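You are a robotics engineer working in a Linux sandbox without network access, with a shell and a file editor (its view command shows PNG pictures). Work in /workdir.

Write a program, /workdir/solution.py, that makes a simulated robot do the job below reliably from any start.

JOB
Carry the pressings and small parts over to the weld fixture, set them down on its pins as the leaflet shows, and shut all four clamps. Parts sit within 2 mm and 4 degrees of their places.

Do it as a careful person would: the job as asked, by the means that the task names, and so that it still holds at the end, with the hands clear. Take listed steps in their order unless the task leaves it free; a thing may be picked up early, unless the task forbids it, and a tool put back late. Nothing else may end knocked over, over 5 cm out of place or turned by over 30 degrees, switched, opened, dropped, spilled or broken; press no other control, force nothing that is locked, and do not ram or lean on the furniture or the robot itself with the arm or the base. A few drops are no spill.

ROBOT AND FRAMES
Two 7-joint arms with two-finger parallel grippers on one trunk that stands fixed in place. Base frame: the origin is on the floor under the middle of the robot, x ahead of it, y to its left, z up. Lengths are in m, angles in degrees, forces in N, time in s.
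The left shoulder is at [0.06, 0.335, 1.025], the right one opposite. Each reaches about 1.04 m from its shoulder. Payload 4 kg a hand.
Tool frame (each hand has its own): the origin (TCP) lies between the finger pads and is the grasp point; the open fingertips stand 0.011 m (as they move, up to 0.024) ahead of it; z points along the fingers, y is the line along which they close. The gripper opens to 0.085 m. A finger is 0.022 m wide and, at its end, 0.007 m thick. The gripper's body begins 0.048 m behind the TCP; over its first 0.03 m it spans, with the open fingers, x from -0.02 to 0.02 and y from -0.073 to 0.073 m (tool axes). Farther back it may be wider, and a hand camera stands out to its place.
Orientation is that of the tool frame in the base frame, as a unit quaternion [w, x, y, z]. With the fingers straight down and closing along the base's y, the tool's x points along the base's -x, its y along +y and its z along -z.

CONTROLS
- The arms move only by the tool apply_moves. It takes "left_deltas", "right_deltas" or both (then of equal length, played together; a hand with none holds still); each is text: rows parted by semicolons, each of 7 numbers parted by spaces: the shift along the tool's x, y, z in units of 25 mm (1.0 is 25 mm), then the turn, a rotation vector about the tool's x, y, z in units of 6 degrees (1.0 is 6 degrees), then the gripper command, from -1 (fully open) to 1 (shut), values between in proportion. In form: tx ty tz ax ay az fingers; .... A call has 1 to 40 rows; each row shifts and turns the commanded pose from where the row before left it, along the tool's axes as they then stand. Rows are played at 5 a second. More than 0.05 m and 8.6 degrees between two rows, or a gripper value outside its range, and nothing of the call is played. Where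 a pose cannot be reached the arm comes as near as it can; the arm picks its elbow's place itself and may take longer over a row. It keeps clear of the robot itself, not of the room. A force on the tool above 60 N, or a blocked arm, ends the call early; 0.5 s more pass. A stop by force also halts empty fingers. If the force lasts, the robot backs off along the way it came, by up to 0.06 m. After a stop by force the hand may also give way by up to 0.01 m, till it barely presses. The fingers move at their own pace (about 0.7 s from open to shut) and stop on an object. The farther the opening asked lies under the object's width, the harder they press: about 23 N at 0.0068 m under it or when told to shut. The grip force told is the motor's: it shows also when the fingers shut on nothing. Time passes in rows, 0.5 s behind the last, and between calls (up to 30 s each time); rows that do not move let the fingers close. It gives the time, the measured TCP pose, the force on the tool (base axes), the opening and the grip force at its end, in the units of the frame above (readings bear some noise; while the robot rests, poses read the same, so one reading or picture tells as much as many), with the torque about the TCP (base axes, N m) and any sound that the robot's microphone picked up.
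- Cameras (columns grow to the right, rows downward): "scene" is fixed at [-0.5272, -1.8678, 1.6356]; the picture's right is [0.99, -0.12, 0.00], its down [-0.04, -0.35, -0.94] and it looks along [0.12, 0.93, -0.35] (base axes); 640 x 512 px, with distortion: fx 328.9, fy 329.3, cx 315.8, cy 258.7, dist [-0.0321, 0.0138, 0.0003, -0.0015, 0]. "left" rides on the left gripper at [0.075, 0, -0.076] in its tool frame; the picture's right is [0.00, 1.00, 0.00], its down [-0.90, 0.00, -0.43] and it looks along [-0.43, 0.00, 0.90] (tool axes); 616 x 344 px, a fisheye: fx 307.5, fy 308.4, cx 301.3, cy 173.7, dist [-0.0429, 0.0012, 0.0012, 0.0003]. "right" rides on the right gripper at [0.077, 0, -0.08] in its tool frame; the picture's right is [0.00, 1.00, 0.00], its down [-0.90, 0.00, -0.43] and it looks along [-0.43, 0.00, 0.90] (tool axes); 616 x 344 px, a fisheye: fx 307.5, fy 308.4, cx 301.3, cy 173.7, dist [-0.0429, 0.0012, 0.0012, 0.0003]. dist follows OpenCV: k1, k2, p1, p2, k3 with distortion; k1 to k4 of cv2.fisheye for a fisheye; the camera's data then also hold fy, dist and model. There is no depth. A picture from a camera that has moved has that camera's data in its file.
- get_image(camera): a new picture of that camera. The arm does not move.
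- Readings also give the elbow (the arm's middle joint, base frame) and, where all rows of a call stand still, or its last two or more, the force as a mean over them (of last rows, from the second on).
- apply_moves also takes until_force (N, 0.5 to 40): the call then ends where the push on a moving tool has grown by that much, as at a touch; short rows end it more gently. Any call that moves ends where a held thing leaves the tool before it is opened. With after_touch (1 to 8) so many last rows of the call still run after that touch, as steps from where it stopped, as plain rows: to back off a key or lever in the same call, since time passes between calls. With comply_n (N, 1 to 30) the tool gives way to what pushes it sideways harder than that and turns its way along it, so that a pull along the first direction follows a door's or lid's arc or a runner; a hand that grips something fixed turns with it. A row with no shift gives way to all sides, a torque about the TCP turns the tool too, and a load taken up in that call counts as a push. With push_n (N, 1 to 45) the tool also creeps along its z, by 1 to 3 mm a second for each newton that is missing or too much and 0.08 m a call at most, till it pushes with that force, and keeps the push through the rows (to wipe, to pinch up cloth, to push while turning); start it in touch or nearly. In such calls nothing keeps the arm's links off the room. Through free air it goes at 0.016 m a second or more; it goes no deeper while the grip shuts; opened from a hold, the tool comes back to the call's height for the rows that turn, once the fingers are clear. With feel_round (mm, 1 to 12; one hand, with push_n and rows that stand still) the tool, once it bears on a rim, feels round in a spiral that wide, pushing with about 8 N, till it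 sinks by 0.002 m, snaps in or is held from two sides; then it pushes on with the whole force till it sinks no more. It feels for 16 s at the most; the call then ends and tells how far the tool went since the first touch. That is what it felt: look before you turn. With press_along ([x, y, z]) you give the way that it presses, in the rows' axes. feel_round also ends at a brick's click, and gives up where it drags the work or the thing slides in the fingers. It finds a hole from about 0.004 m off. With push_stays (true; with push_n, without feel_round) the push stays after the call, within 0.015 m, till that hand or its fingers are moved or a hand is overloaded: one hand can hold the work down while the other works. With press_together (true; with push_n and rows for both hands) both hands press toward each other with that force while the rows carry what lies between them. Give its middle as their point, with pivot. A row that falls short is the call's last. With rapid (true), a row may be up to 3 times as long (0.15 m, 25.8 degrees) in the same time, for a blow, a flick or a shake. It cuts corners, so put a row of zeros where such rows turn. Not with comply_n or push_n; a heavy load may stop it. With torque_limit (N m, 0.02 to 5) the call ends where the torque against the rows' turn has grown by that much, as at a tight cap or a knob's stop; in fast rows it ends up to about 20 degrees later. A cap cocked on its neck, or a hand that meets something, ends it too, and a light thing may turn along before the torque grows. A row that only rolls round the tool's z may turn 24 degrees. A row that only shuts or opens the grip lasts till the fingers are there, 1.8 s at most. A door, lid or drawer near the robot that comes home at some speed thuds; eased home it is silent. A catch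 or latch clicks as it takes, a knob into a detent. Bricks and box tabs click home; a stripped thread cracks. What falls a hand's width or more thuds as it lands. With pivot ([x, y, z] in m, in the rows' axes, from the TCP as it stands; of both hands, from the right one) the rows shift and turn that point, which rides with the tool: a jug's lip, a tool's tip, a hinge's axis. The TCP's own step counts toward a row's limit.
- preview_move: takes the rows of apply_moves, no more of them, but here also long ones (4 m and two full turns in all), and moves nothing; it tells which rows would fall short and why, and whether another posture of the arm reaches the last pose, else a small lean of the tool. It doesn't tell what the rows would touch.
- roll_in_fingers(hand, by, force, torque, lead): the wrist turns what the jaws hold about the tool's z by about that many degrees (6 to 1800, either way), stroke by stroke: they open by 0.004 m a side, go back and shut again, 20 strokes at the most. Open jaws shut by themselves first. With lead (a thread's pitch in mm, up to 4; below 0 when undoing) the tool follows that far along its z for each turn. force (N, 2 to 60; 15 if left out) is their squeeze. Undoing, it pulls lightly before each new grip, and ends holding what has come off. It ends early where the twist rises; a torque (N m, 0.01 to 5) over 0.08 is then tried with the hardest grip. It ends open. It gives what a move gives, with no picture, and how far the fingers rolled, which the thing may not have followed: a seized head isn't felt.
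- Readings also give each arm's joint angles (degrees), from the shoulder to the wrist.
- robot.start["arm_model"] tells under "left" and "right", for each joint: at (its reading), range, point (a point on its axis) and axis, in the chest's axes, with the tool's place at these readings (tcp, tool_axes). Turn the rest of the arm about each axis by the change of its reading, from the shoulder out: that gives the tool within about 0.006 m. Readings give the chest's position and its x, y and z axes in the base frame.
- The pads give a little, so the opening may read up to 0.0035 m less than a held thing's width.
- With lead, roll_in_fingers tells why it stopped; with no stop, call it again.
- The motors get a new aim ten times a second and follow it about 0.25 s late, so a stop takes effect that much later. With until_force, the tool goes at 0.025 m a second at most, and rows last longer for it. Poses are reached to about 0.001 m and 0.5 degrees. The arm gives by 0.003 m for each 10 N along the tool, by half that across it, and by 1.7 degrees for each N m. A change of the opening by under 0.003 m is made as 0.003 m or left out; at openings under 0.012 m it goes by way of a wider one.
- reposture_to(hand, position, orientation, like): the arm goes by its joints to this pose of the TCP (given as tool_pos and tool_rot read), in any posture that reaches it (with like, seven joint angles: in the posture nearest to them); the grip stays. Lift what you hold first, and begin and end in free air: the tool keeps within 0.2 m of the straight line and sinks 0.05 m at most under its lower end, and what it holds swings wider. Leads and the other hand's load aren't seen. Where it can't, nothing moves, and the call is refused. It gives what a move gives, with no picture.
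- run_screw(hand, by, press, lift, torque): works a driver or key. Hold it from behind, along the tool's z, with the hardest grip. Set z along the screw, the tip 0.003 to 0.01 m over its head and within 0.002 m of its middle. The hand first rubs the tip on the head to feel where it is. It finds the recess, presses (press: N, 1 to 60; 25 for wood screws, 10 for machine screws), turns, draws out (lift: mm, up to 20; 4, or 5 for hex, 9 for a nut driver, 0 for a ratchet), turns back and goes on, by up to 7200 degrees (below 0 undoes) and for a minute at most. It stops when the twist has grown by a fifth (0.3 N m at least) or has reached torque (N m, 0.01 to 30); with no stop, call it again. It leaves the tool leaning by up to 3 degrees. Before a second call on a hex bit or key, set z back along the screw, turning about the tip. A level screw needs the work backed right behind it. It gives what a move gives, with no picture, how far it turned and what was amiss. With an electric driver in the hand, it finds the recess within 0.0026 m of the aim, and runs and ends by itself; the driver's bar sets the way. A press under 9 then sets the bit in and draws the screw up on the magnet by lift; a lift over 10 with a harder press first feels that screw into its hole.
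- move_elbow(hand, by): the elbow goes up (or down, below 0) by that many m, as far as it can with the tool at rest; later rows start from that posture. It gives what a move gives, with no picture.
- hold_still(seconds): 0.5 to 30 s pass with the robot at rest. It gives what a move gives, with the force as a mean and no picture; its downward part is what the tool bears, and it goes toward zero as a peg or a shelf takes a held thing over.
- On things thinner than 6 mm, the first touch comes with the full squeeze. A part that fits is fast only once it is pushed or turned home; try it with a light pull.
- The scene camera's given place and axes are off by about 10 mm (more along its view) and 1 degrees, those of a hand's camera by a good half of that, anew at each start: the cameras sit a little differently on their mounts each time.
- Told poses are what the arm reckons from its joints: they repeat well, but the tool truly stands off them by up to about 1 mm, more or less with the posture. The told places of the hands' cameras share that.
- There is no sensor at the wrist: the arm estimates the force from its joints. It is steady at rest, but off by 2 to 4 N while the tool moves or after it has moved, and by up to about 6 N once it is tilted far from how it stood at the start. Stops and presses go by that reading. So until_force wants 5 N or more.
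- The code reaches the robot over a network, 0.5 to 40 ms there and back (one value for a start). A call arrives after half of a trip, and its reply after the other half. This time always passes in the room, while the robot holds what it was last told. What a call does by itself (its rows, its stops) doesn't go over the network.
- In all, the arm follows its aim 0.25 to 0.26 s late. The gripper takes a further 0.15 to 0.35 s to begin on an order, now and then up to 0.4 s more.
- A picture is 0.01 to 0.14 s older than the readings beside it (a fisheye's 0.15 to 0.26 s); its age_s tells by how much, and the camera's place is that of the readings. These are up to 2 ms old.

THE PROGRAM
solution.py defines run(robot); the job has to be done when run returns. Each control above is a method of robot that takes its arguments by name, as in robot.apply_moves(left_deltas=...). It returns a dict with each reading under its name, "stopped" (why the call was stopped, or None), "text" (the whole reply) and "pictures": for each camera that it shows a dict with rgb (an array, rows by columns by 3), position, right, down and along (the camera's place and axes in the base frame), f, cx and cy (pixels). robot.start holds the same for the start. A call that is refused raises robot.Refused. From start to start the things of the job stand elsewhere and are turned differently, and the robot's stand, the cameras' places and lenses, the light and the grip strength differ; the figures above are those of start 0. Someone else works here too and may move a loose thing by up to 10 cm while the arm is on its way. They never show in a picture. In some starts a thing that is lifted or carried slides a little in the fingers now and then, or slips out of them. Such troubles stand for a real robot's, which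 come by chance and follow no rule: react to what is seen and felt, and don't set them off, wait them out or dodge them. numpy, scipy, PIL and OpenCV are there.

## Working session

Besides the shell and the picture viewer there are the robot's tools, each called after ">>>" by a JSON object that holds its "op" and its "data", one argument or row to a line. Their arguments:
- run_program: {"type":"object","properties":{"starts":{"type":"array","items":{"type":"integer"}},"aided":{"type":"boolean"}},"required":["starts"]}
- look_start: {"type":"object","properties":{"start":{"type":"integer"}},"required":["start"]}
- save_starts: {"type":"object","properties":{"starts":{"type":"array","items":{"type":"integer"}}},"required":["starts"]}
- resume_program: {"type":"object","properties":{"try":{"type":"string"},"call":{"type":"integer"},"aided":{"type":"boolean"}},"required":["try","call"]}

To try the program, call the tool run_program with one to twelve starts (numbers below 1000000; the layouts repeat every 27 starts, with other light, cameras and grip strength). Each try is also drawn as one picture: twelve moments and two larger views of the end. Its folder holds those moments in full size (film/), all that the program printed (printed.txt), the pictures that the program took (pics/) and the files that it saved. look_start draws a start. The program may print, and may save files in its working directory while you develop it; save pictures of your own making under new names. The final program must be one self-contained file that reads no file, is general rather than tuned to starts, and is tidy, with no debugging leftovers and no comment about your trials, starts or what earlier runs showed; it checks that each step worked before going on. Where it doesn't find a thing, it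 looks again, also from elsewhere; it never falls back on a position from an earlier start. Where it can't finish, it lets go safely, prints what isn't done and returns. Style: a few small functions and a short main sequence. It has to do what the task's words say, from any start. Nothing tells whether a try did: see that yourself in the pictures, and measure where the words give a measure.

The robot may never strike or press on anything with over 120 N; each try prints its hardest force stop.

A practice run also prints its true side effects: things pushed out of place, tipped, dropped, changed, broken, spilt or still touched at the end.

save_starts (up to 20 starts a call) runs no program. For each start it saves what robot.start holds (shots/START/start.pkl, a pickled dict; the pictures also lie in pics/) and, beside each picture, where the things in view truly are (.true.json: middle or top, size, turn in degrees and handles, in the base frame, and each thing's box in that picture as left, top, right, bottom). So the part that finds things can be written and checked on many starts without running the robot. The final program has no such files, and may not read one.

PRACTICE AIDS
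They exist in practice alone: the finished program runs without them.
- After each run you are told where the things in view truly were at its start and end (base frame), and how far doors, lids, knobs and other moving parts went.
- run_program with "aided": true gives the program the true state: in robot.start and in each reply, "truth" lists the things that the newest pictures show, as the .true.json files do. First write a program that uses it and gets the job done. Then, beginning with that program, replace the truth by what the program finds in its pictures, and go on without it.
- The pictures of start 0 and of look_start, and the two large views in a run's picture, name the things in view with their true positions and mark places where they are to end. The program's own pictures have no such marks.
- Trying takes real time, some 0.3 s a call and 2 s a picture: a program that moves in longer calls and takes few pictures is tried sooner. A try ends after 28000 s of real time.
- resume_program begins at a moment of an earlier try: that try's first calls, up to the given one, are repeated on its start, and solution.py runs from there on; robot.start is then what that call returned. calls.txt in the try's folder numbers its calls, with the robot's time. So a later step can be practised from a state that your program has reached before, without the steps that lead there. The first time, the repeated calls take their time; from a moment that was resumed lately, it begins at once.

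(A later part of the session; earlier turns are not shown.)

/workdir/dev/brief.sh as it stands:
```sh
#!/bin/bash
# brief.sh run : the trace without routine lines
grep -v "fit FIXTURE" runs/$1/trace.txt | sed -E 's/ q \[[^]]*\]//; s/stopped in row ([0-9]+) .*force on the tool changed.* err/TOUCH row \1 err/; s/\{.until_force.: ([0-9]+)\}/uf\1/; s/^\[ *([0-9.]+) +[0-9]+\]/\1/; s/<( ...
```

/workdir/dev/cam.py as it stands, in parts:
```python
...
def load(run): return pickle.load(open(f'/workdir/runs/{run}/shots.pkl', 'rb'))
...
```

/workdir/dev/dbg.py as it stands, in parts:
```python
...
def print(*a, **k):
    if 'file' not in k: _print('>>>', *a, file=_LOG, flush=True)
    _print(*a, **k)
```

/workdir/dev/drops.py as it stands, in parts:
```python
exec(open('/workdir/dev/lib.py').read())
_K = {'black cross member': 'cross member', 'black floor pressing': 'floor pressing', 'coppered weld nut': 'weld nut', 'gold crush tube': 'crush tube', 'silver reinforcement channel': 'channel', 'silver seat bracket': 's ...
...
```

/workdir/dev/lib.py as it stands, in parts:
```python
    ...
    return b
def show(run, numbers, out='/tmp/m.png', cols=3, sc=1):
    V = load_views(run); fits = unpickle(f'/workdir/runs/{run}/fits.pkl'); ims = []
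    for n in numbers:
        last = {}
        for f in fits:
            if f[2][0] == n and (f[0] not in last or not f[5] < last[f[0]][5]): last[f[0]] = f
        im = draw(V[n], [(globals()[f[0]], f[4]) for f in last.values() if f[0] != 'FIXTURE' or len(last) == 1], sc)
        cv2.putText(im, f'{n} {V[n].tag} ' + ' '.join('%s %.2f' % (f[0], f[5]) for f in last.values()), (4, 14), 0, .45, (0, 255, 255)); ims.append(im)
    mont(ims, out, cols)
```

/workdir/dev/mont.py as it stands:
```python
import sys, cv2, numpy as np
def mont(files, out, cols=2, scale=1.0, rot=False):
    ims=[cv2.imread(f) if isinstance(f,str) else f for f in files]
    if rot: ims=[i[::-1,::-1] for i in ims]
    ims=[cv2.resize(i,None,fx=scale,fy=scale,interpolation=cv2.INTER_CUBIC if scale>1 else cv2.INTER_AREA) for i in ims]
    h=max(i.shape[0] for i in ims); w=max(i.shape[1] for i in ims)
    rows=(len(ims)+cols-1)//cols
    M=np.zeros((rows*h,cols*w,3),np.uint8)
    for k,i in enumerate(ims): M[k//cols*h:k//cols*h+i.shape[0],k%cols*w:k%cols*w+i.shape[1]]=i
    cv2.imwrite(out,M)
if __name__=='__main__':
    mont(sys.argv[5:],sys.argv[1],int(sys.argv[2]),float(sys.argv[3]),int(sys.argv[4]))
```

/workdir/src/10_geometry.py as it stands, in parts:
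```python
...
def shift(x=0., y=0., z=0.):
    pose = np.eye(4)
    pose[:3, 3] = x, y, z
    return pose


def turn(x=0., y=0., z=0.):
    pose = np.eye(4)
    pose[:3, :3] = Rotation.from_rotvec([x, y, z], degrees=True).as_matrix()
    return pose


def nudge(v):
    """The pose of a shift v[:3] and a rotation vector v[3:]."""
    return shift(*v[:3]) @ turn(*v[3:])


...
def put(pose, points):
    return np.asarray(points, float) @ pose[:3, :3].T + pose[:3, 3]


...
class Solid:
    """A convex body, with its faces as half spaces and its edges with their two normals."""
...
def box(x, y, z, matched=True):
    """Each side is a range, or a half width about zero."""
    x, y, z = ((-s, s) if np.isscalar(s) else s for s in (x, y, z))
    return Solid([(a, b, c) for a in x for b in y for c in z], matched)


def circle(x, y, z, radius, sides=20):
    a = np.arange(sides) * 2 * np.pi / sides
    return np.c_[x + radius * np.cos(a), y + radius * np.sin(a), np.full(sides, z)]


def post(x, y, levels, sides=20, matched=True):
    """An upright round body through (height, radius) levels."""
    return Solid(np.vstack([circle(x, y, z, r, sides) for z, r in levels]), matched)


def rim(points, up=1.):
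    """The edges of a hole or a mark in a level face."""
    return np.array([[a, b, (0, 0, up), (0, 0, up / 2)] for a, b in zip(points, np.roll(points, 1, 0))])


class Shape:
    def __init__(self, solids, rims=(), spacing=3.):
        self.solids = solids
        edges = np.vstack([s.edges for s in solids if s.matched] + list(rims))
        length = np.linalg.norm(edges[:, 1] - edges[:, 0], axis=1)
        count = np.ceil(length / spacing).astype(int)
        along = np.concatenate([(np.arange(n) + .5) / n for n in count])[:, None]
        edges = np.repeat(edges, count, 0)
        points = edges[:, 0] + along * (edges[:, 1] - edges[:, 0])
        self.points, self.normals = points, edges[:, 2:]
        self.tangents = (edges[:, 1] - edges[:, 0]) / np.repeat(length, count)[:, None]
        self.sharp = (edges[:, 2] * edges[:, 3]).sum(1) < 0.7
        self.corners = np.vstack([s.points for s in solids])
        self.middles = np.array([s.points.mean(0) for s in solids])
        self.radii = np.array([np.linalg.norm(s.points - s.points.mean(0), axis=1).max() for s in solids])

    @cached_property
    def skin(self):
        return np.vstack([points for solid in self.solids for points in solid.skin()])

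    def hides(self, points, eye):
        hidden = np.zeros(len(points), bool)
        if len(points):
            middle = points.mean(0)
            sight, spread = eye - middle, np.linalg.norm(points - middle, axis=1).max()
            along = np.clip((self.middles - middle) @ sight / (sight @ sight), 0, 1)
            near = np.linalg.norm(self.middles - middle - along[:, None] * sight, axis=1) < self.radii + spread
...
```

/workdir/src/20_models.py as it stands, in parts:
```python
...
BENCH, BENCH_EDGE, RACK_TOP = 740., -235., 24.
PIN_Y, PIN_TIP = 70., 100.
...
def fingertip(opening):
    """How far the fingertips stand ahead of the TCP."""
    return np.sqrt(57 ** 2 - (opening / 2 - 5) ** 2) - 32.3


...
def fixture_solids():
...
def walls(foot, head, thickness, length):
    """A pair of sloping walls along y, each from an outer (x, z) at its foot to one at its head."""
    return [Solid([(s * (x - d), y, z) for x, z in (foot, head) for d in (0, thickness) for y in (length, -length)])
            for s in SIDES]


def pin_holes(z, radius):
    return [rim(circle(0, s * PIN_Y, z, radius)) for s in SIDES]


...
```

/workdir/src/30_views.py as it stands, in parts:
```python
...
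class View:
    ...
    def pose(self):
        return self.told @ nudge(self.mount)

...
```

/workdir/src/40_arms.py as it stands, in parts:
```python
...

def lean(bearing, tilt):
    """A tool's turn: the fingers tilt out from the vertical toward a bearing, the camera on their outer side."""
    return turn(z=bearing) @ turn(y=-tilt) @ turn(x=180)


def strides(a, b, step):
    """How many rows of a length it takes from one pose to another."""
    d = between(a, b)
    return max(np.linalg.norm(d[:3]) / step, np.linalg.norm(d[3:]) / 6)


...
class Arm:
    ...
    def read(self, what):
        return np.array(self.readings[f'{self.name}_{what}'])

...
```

```bash
cd /workdir && for r in runs/013_* runs/014_*; do awk '/PLAN/{k=$0; sub(/.*PLAN /,"",k); split(k,a," "); kind=a[2]; match($0,/tilt [0-9]+ twist/); t=substr($0,RSTART+5,2)} /grip<pick_up/{if(kind=="nut"){match($0,/ w [0-9.]+/); printf "%s/%s ", substr($0,RSTART+3,RLENGTH-3),t}}' $r/trace.txt; done; echo; for k in 18 24 7; do dev/brief.sh 014_start$k | grep -B7 "NOT PICKED" | cut -c1-200; done; python3 - <<'E'
import json,glob
for f in glob.glob('/workdir/shots/0/pics/*scene.true.json'):
    for t in json.load(open(f))['things']:
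        if 'lever' not in t['name']: print({k:v for k,v in t.items() if k!='box'})
E
```

```text
19.1/57 22.1/20 21.2/20 19.3/64 19.2/20 21.2/20 19.0/20 21.8/20 19.0/20 22.0/20 19.2/20 19.1/20 21.1/20 19.2/20 19.2/20 19.1/50 19.1/20 19.3/64 19.3/20 19.2/20 22.0/20 21.2/20 19.1/20 19.0/20 19.0/20 19.1/36 18.7/20 19.2/20 19.2/20 19.2/20 21.9/50 
180.7 move run 4 err [-0.3 -1.8 0.6 -0. -0.3 -0.2] F [1.4 2.1 -0.4] w 85.2 at [-19. -298. 199.] 
180.7 DROP seat bracket from [24. -262.4 0.1] yaw -82.6 tilt 0.0 angles -13 -18
183.0 move sweep<look_at 9 err [0.3 0.7 0. 0.1 0.1 -0.] F [2.7 -1.8 0.6] w 85.2 at [-23. -218. 189.] 
183.0 look #30 right look_at TRUE [54.3 263. 11.1] yaw 167.0 tilt 0; [-80.5 -274.1 11.1] yaw -87.0 tilt 0
187.6 move sweep<look_at 14 err [0.4 -0.3 -0.4 -0.1 0.2 0.1] F [0.9 1.1 -2.2] w 85.2 at [-29. -301. 189.] 
187.6 look #31 right look_at TRUE [54.3 263. 11.1] yaw 167.0 tilt 0; [-80.5 -274.1 11.1] yaw -87.0 tilt 0
187.6 PLAN seat bracket [52.7 263.6 0.1] yaw -103.5 tilt 0.0 cost inf
187.6 NOT PICKED seat bracket
161.3 move run 4 err [-0.4 -0.2 -0.1 0.1 -0.1 -0.1] F [1. -1.2 0.7] w 84.7 at [-173. 38. 201.] 
161.3 DROP weld nut from [-169.7 38.6 -0.5] yaw -20.4 tilt 0.0 angles 22 -0
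162.6 move sweep<look_at 4 err [0.8 0.7 -0. -0. 0. 0.] F [-0.1 1.5 -0.2] w 84.7 at [-234. 47. 189.] 
162.6 look #25 right look_at TRUE [-210.6 31.6 6.5] yaw 7.0 tilt 0; [-201.4 -28.4 5.5] yaw -47.0 tilt 180
167.2 move sweep<look_at 14 err [0.1 -0. -0. -0. 0.1 -0.] F [0.2 -3.3 -2.9] w 84.7 at [-190. -24. 188.] 
167.2 look #26 right look_at TRUE [-210.6 31.6 6.5] yaw 7.0 tilt 0; [-201.4 -28.4 5.5] yaw -47.0 tilt 180
167.2 PLAN seat bracket [57.3 -244. -0.5] yaw 54.1 tilt 0.0 cost inf
167.2 NOT PICKED seat bracket
170.5 move sweep<close_in 12 err [-0.4 0.4 -2.5 -0.2 0. 0.2] F [1.2 2.2 2.6] w 85.2 at [138. -166. 210.] 
170.5 look #27 right close_in TRUE [4.3 328.9 10.2] yaw -95.0 tilt 0; [143.4 -158.5 10.2] yaw -33.0 tilt 0
170.5 fit BRACKET refit<close_in q 0.71 moved [0.3 -0.8 0. 0. 0. -0.] [142.2 -159.2 -0.8] yaw 58.3 tilt 0.0 
173.9 move close_in 5 err [-0.9 0.5 1.6 0.1 0. -0.1] F [1.4 1.3 3.6] w 55.3 at [140. -164. 81.] 
173.9 look #28 right close_in TRUE [4.3 328.9 10.2] yaw -95.0 tilt 0; [136. -62.5 10.2] yaw -34.0 tilt 0
173.9 fit BRACKET refit<close_in q 0.00 moved [0. -0.1 0. 0. 0. -0.] [142.3 -159.2 -0.8] yaw 58.3 tilt 0.0 
176.5 move climb<close_in 5 err [-0.1 -0.2 0.5 -0. -0.1 -0.2] F [1.3 0.7 2.4] w 55.3 at [139. -164. 208.] 
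176.5 NOT PICKED seat bracket
{'name': 'black floor pressing', 'centre': [0.715, 0.32, 0.777], 'size': [0.28, 0.112, 0.026], 'yaw': 0.0, 'tilt': 0, 'foot_top_z': [0.764, 0.79]}
{'name': 'silver reinforcement channel', 'centre': [0.553, -0.522, 0.748], 'size': [0.19, 0.031, 0.016], 'yaw': 80.0, 'tilt': 0, 'foot_top_z': [0.74, 0.756]}
{'name': 'black cross member', 'centre': [0.715, -0.455, 0.779], 'size': [0.26, 0.08, 0.03], 'yaw': 0.0, 'tilt': 0, 'foot_top_z': [0.764, 0.794]}
{'name': 'gold crush tube', 'centre': [0.547, 0.059, 0.753], 'size': [0.018, 0.017, 0.026], 'yaw': -42.0, 'tilt': 0, 'foot_top_z': [0.74, 0.766]}
{'name': 'silver seat bracket', 'centre': [0.547, -0.16, 0.751], 'size': [0.04, 0.051, 0.022], 'yaw': -160.0, 'tilt': 0, 'foot_top_z': [0.74, 0.762]}
{'name': 'coppered weld nut', 'centre': [0.761, 0.228, 0.747], 'size': [0.026, 0.025, 0.013], 'yaw': -34.0, 'tilt': 0, 'foot_top_z': [0.74, 0.753]}
{'name': 'gold crush tube', 'centre': [0.574, 0.224, 0.753], 'size': [0.018, 0.017, 0.026], 'yaw': -117.0, 'tilt': 0, 'foot_top_z': [0.74, 0.766]}
{'name': 'silver seat bracket', 'centre': [0.812, -0.346, 0.751], 'size': [0.04, 0.051, 0.022], 'yaw': -11.0, 'tilt': 0, 'foot_top_z': [0.74, 0.762]}
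{'name': 'coppered weld nut', 'centre': [0.526, -0.298, 0.747], 'size': [0.026, 0.025, 0.013], 'yaw': 109.0, 'tilt': 0, 'foot_top_z': [0.74, 0.753]}
```

```bash
cd /workdir && for r in 013_start16 014_start16 014_start3 008_start3; do echo == $r; dev/brief.sh $r | grep -E -A14 "PLAN (floor|cross)" | grep -E "PLAN|pick_up|TOUCH" | cut -c1-210; done
```

```text
== 013_start16
63.9 PLAN floor pressing [0.5 383.2 23.5] yaw 90.1 tilt 0.0 cost 12.4 right w 2 tilt 20 twist -63 -124 to [0. 0. 42.] yaw 0.0 tilt 0.0 out [0. 0. 0.] [0. 0. 0.]
89.1 move pick_up 11 uf10 err [-0.4 -0.1 0.6 0.2 0.1 0.3] F [-1.3 0.3 -0.2] w 23.9 at [-6. 442. 59.] 
90.5 move grip<pick_up 1 err [-0. -0.3 -0.8 -0.4 0.2 -0.4] F [0.3 1.1 0.5] w 2.3 at [-6. 443. 61.] 
93.0 move pick_up 10 uf20 err [0.5 -0.4 0.2 -0.1 0.2 -0.] F [-0.2 -0.4 -6.1] w 2.0 at [-5. 441. 107.] 
94.4 move pick_up 4 err [0.6 -0.6 0.8 -0.2 -0.3 0.1] F [-1. -0.1 -4.9] w 2.0 at [-5. 439. 212.] 
94.4 look #16 right pick_up TRUE [1.8 389.8 176.5] yaw -45.0 tilt 12
94.4 fit FLOOR see_in_hand<pick_up q 0.23 moved [1.6 -0.1 -1.7 0.5 -0. 0.] [0.8 386.6 167.9] yaw 90.0 tilt 5.9 
94.4 fit FLOOR see_in_hand<pick_up q 0.42 moved [2.9 0.5 -5.6 0.9 -0. 0.] [0.1 388.3 159.2] yaw 90.0 tilt 6.0 
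94.4 fit FLOOR see_in_hand<pick_up q 0.42 moved [2.5 0.4 -2.5 0.7 -0. -0.] [0.3 387.6 157.2] yaw 90.0 tilt 6.0 
247.5 PLAN cross member [8.8 -377.4 23.5] yaw 73.6 tilt 0.0 cost 1.6 right w 44 tilt 20 twist 3 75 to [0. 0. 44.] yaw 0.0 tilt 0.0 out [0. 0. 0.] [0. 0. 0.]
256.7 move pick_up 10 uf10 err [-1.2 0.5 0.4 -0.1 -0.4 -0.1] F [-0.1 -0.6 0.9] w 60.5 at [5. -377. 59.] 
258.5 move grip<pick_up 1 err [-0.1 0.7 0.2 -0.1 -0.3 -0.] F [0. -0.2 0.9] w 43.6 at [6. -377. 60.] 
260.9 move pick_up 9 uf20 err [0. 0.5 0. -0. -0.4 -0.] F [-1.3 0.8 -5.4] w 42.8 at [6. -377. 105.] 
262.2 move pick_up 4 err [-0.3 0.4 0.6 -0.1 -0.5 0.] F [-2.1 -0.9 -5.6] w 42.8 at [6. -377. 205.] 
262.2 look #45 right pick_up TRUE [9.2 -378.1 179.5] yaw -61.0 tilt 8
262.2 fit CROSS see_in_hand<pick_up q 0.31 moved [-0.3 -0.2 -3.4 -1.9 0. 0.] [8.5 -377.7 165.6] yaw -106.3 tilt 2.4 
262.2 fit CROSS see_in_hand<pick_up q 0.38 moved [-0.5 -1.2 -1.9 -1.6 0. 0.] [7.7 -377.2 162.1] yaw -106.3 tilt 2.0 
262.2 fit CROSS see_in_hand<pick_up q 0.46 moved [-0.9 -0.2 -0.8 -0.8 0. -0.] [8.7 -377.1 158.2] yaw -106.3 tilt 1.3 
== 014_start16
202.7 PLAN cross member [9.4 -377. 23.5] yaw 73.7 tilt 0.0 cost 1.6 right w 44 tilt 20 twist 3 75 to [0. 0. 44.] yaw -0.0 tilt 0.0 out [0. 0. 0.] [0. 0. 0.]
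212.6 move pick_up 10 uf10 err [-0.3 0.3 0.2 0.1 0. -0.2] F [-0.7 0.6 0.2] w 60.5 at [6. -377. 60.] 
214.4 move grip<pick_up 1 err [-0.5 0.3 0.4 0.1 0. -0.2] F [-0.8 0.7 -0.1] w 43.6 at [6. -377. 59.] 
216.8 move pick_up 9 uf20 err [0.1 0.6 0.3 0.1 0. -0.2] F [-1.6 0.2 -4.7] w 43.6 at [7. -377. 105.] 
218.1 move pick_up 4 err [-0.2 -0.3 0.5 0.1 0. -0.2] F [-2.6 -0.6 -5.1] w 43.6 at [7. -376. 205.] 
218.1 look #36 right pick_up TRUE [11.5 -377.9 180.5] yaw -61.0 tilt 19
324.1 PLAN floor pressing [0.1 383.5 23.5] yaw 90.1 tilt 0.0 cost 12.4 right w 2 tilt 20 twist -63 -124 to [0. 0. 42.] yaw -0.0 tilt 0.0 out [0. 0. 0.] [0. 0. 0.]
345.4 move pick_up 11 uf10 err [1.2 0.2 0.6 -0. -0.1 0.3] F [-0.4 -1. 0.5] w 23.9 at [-5. 442. 60.] 
346.7 move grip<pick_up 1 err [1. 0.6 0.2 -0.5 -0. -0.4] F [0.9 0.5 0.5] w 2.9 at [-5. 442. 60.] 
350.2 move pick_up 10 uf20 err [0.3 1. 1.8 -0.1 -0.2 0.2] F [-0.8 0.1 -4.5] w 2.0 at [-5. 441. 105.] 
351.6 move pick_up 4 err [0. 2.5 4.1 -0.5 -0.1 0.1] F [-0.4 0.5 -7.1] w 2.0 at [-5. 437. 208.] 
351.6 look #56 right pick_up 
== 014_start3
199.3 PLAN cross member [-0.7 -383.6 23.8] yaw 90.0 tilt 0.0 cost 2.2 right w 44 tilt 20 twist 33 82 to [0. 0. 44.] yaw -0.0 tilt 0.0 out [0. 0. 0.] [0. 0. 0.]
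208.9 move pick_up 10 uf10 err [0.3 0.1 0.1 -0.1 0.2 0.2] F [0.1 1.6 -0.2] w 60.1 at [-4. -383. 60.] 
210.8 move grip<pick_up 1 err [0.3 0.2 0. -0.1 0.2 0.2] F [0.5 2.7 0.1] w 43.7 at [-4. -383. 60.] 
213.1 move pick_up 9 uf20 err [-0. 0.3 -0.3 -0.2 -0. 0.1] F [0. 1.3 -6.5] w 43.7 at [-4. -384. 106.] 
214.5 move pick_up 4 err [0. 0.1 0. -0.1 -0.1 0.1] F [0.9 0.6 -5.1] w 43.7 at [-4. -383. 206.] 
214.5 look #36 right pick_up TRUE [-1. -385. 184.8] yaw -45.0 tilt 0
320.9 PLAN floor pressing [1.7 382.9 23.8] yaw 90.0 tilt 0.0 cost 6.0 right w 2 tilt 20 twist -62 -120 to [0. -0. 42.] yaw -0.0 tilt 0.0 out [0. 0. 0.] [0. 0. 0.]
345.6 move pick_up 10 uf10 err [-0.4 -0. -0.2 -0.4 -0.1 0.1] F [1.5 1. -0.2] w 23.8 at [-4. 446. 55.] 
347.0 move grip<pick_up 1 err [-0.9 0.2 -0.7 -0.3 -0.1 0.3] F [0.9 0. -0.3] w 1.6 at [-5. 446. 56.] 
349.3 move pick_up 9 uf20 err [-0.8 -0.9 0.1 -0.2 0.1 0.1] F [0.7 0.9 -7.3] w 2.0 at [-4. 447. 100.] 
351.4 move pick_up 4 err [-1.3 -1. 0.5 -0.4 0. -0.2] F [0.4 0.7 -7.4] w 2.0 at [-5. 446. 202.] 
351.4 look #56 right pick_up TRUE [5.1 390. 181.8] yaw -44.0 tilt 2
== 008_start3grep: runs/008_start3/trace.txt: No such file or directory
```

```bash
cd /workdir && cp -r src /tmp/src_v1 && python3 - <<'E'
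import re
p='src/10_geometry.py'; s=open(p).read()
s=s.replace('''def nudge(v):''','''def lean(bearing, tilt):
    """A tool's turn: the fingers tilt out from the vertical toward a bearing, the camera on their outer side."""
    return turn(z=bearing) @ turn(y=-tilt) @ turn(x=180)


def nudge(v):''')
s=s.replace('''        self.solids = solids
        edges = np.vstack''','''        self.solids, self.rims, self.spacing = solids, rims, spacing
        edges = np.vstack''')
s=s.replace('''    @cached_property
    def skin(self):
        return np.vstack''','''    def moved(self, pose):
        rims = [rim @ pose[:3, :3].T + np.outer((1, 1, 0, 0), pose[:3, 3]) for rim in self.rims]
        return Shape([Solid(put(pose, solid.points), solid.matched) for solid in self.solids], rims, self.spacing)

    def resting(self, rotation):
        """The pose in which the shape, so turned, stands on the origin."""
        corners = put(rotation, self.corners)
        return shift(*-(corners.min(0) + corners.max(0))[:2] / 2, -corners[:, 2].min()) @ rotation

    def foot(self, pose):
        """The point under the shape's origin, level with its lowest corner."""
        return np.r_[pose[:2, 3], put(pose, self.corners)[:, 2].min()]

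    @cached_property
    def skin(self):
        return np.vstack''')
open(p,'w').write(s)

p='src/20_models.py'; s=open(p).read()
i=s.index('def pin_holes')
s=s[:i]+'''def pin_holes(z, radius, up=1.):
    return [rim(circle(0, s * PIN_Y, z, radius), up) for s in SIDES]


FIXTURE = Shape(fixture_solids(), spacing=4)
FLOOR = Shape(
    [Solid([(5 + s * x, t * y, z) for x, y in ((55, 132), (52.7, 137.7), (47, 140))
            for s in SIDES for t in SIDES for z in (0, 2)]), box((60.3, 62.3), 106, (2, 26))],
    pin_holes(2, 4.7) + [rim(circle(0, 0, 2, 8.7)), rim(np.array([(43, 18, 2), (43, -18, 2), (54.6, -18, 2), (54.6, 18, 2)]))])
CHANNEL = Shape([box(12.8, 95, (0, 1.5))] + walls((14.3, 0), (15.6, 16), 1.5, 95), pin_holes(1.5, 4.9) + pin_holes(0, 4.9, -1), 2.5)
TUBE = Shape([post(0, 0, [(0, 8.65), (26, 8.65)])], [rim(circle(0, 0, 26, 5.5)), rim(circle(0, 0, 0, 5.5), -1)], 1.5)
CROSS = Shape(
    [Solid([(s * x, t * 130, z) for x, z in ((23.8, 2), (18.6, 30)) for s in SIDES for t in SIDES]), box(40, 130, (0, 2))],
    pin_holes(30, 4.8) + [rim(circle(0, s * 25, 30, 7.8)) for s in SIDES])
BRACKET = Shape([box(21.5, 20, (20, 22))] + walls((25.3, 0), (21.5, 20), 2, 20),
                [rim(circle(0, 0, 22, 5)), rim(circle(0, 0, 20, 5), -1)], 1.5)
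NUT = Shape([post(0, 0, [(0, 12.6), (3, 12.6)]), post(0, 0, [(3, 10.7), (13, 10.7)], 6)],
            [rim(circle(0, 0, 13, 5.4, 6)), rim(circle(0, 0, 0, 5.4), -1)], 1.5)
RACKS = Shape([part for y, half in ((390, 54), (-385, 45)) for part in (
    box(110, (y - 15, y + 15), (0, 7)), *(box((s * 85, s * 105), (y - half, y + half), (0, RACK_TOP)) for s in SIDES))])


# ---------------------------------------------------------------- how the parts lie and how they are held

# pose: the tool's in the part's frame. width, wide: the opening on the part, and to get round it.
Hold = namedtuple('Hold', 'cost pose width wide')
# period: the turn after which a part looks the same. A part that has tumbled is taken with one of the holds
# in turns and set down as righted shows, which is a step nearer to upright.
Lie = namedtuple('Lie', 'shape period holds turns righted', defaults=((), None))
# roll: how far a part may lean as it goes down the pins. rests: where it may lie. The first lie is the upright one.
Kind = namedtuple('Kind', 'name seats roll warm rests lies')


def pinches(width, wide, low, top, bearings, at=(0, 0), cost=0., best=20, steepest=64):
    """Holds from the height low up to top, the fingers tilted toward a bearing, their patch of contact centred."""
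    holds, depth = [], (top - low) / 2
    for tilt in (tilt for tilt in (0, 10, 20, 28, 36, 44, 50, 57, 64) if tilt <= steepest):
        t = np.radians(max(tilt, 1))
        middle = (min(depth / np.tan(t), 22 / np.cos(t) - depth * np.tan(t)) - depth * np.tan(t)) / 2
        holds += [Hold(cost + abs(tilt - best) / (4 + .3 * best),
                       shift(*at, low) @ turn(z=bearing) @ shift(x=-middle) @ lean(0, tilt) @ shift(11, 0, -fingertip(width)),
                       width, wide) for bearing in bearings]
    return holds


def turning_pinches(righted, width, wide, lows, tilts):
    """Holds that close along x, with the fingertips' lowest corner at the heights lows before and after a turn."""
    holds = []
    for tilt in tilts:
        corners = put(lean(90, tilt), [(s * 11, 0, fingertip(width)) for s in SIDES])
        z = lows[0] - corners[:, 2].min()
        y = (lows[1] - put(righted, corners + (0, 0, z))[:, 2].min()) / righted[2, 1]
        holds += [Hold(abs(tilt - np.median(tilts)) / 10, shift(0, y, z) @ lean(90, tilt) @ turn(z=flip), width, wide)
                  for flip in (0, 180)]
    return holds


def tumbled(shape, rotation, period, holds, back, turning=None, above=0.):
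    """The lie of a part after a rotation. back is the rotation that rights it, with these holds or with turning ones."""
    shape = shape.moved(shape.resting(rotation))
    righted = shift(z=above) @ shape.resting(back)
    return Lie(shape, period, holds, turning_pinches(righted, *turning) if turning else holds, righted)


def on_pins(z):
    return [shift(0, s * PIN_Y, z) for s in SIDES]


ALONG_Y, QUARTER = (90, -90), (30, 38, 45, 52, 60)
ON_BENCH = [shift()]
ON_RACK = [shift(z=RACK_TOP), shift(z=14) @ turn(x=10), shift(z=14) @ turn(x=-10), shift(),
           shift(z=13) @ turn(y=14), shift(z=13) @ turn(y=-14)]
KINDS = [
    Kind('floor pressing', [shift(z=42)], 10, False, ON_RACK, [
        Lie(FLOOR, 360, pinches(2, 24, 4.5, 26, ALONG_Y, (61.3, 0), steepest=50))]),
    Kind('channel', [shift(z=44)], 10, False, ON_BENCH, [
        Lie(CHANNEL, 180, pinches(31, 46, 4, 16, [90], steepest=50)),
        tumbled(CHANNEL, turn(y=85.4), 360, pinches(16, 30, 17, 31, ALONG_Y, steepest=36), turn(y=-38)),
        tumbled(CHANNEL, turn(y=180), 180, pinches(30, 42, 7, 16, [90], steepest=28), turn(y=-62), above=12)]),
    Kind('crush tube', on_pins(45.5), 0, True, ON_BENCH, [
        Lie(TUBE, 15, pinches(17.3, 31, 14, 26, [0])),
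        tumbled(TUBE, turn(x=90), 180, pinches(17.3, 29, 3, 14, [90]) + pinches(26, 38, 3, 17, [0]),
                turn(x=-90), (17.3, 29, (2.5, 4), QUARTER))]),
    Kind('cross member', [shift(z=44)], 7, False, ON_RACK, [
        Lie(CROSS, 180, pinches(44, 60, 12, 17, [90], best=0, steepest=50))]),
    Kind('seat bracket', on_pins(54), 0, False, ON_BENCH, [
        Lie(BRACKET, 180, pinches(48, 64, 7, 16, [90]) + pinches(40, 55, 14, 22, [0], cost=2)),
        tumbled(BRACKET, turn(x=180), 180, pinches(50, 64, 12, 32, [90]) + pinches(2, 20, 11, 22, ALONG_Y, (23.4, 0), 2),
                turn(x=-90), (50, 64, (6, 9), QUARTER)),
        tumbled(BRACKET, turn(x=90), 360, pinches(49, 64, 24, 40, ALONG_Y) + pinches(2, 18, 28, 40, (0, 180), (0, -10), 2),
                turn(x=-90), (48, 64, (9, 5), QUARTER)),
        tumbled(BRACKET, turn(x=79) @ turn(z=90), 360, pinches(40, 55, 30, 46, ALONG_Y, (0, -6)),
                turn(x=-79), (40, 55, (12, 9), QUARTER[:4]))]),
    Kind('weld nut', on_pins(76), 0, True, ON_BENCH, [
        Lie(NUT, 60, pinches(19, 34, 4.5, 13, [0]) + pinches(21, 34, 4.5, 13, (15, 30, 45), cost=4)),
        tumbled(NUT, turn(x=180), 15, pinches(25, 37, 5, 18, [0]), turn(x=-73), (25, 37, (2.5, 2.5), (22, 30, 37, 44, 51))),
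        tumbled(NUT, turn(x=109), 360, pinches(25, 37, 5, 20, ALONG_Y, (0, 5)) + pinches(14, 28, 7, 22, (0, 180), cost=2),
                turn(x=-72), (25, 37, (2.5, 2.5), (12, 20, 28, 36)), above=3)])]
'''
open(p,'w').write(s)
p='src/40_arms.py'; s=open(p).read()
i=s.index('def lean'); j=s.index('def strides'); s=s[:i]+s[j:]
open(p,'w').write(s)
E
cat > dev/holds.py <<'E'
exec(open('/workdir/dev/lib.py').read())
# side views (y,z) of turning holds before and after
tiles=[]
for k in KINDS:
    for lie in k.lies[1:]:
        ax=(0,2) if lie.turns is lie.holds else (1,2)
        for P,holds in ((shift(),lie.turns[::2]),(lie.righted,lie.turns[::2]),(shift(),lie.holds[4::9])):
            im=np.full((240,240,3),255,np.uint8); px=lambda q:np.c_[120+q[:,ax[0]]*3.2,220-q[:,ax[1]]*3.2].astype(np.int32)
            for s in lie.shape.solids: cv2.polylines(im,[cv2.convexHull(px(put(P,s.points)))],True,(0,0,0),2)
            for n,h in enumerate(holds[::2] if len(holds)>3 else holds):
                t=fingertip(h.width)
                for g in SIDES:
                    pad=np.array([(x,g*y,z) for x in (-11,11) for y in (h.width/2,h.wide/2+7) for z in (t,t-37)])
                    cv2.polylines(im,[cv2.convexHull(px(put(P@h.pose,pad)))],True,[(255,0,0),(0,160,0),(0,0,255)][n%3],1)
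            cv2.line(im,(0,220),(240,220),(128,128,128)); cv2.putText(im,k.name,(2,12),0,.4,(0,0,0)); tiles.append(im)
mont(tiles,'/tmp/m.png',6)
E
python3 dev/holds.py
```

```text
(no output)
```

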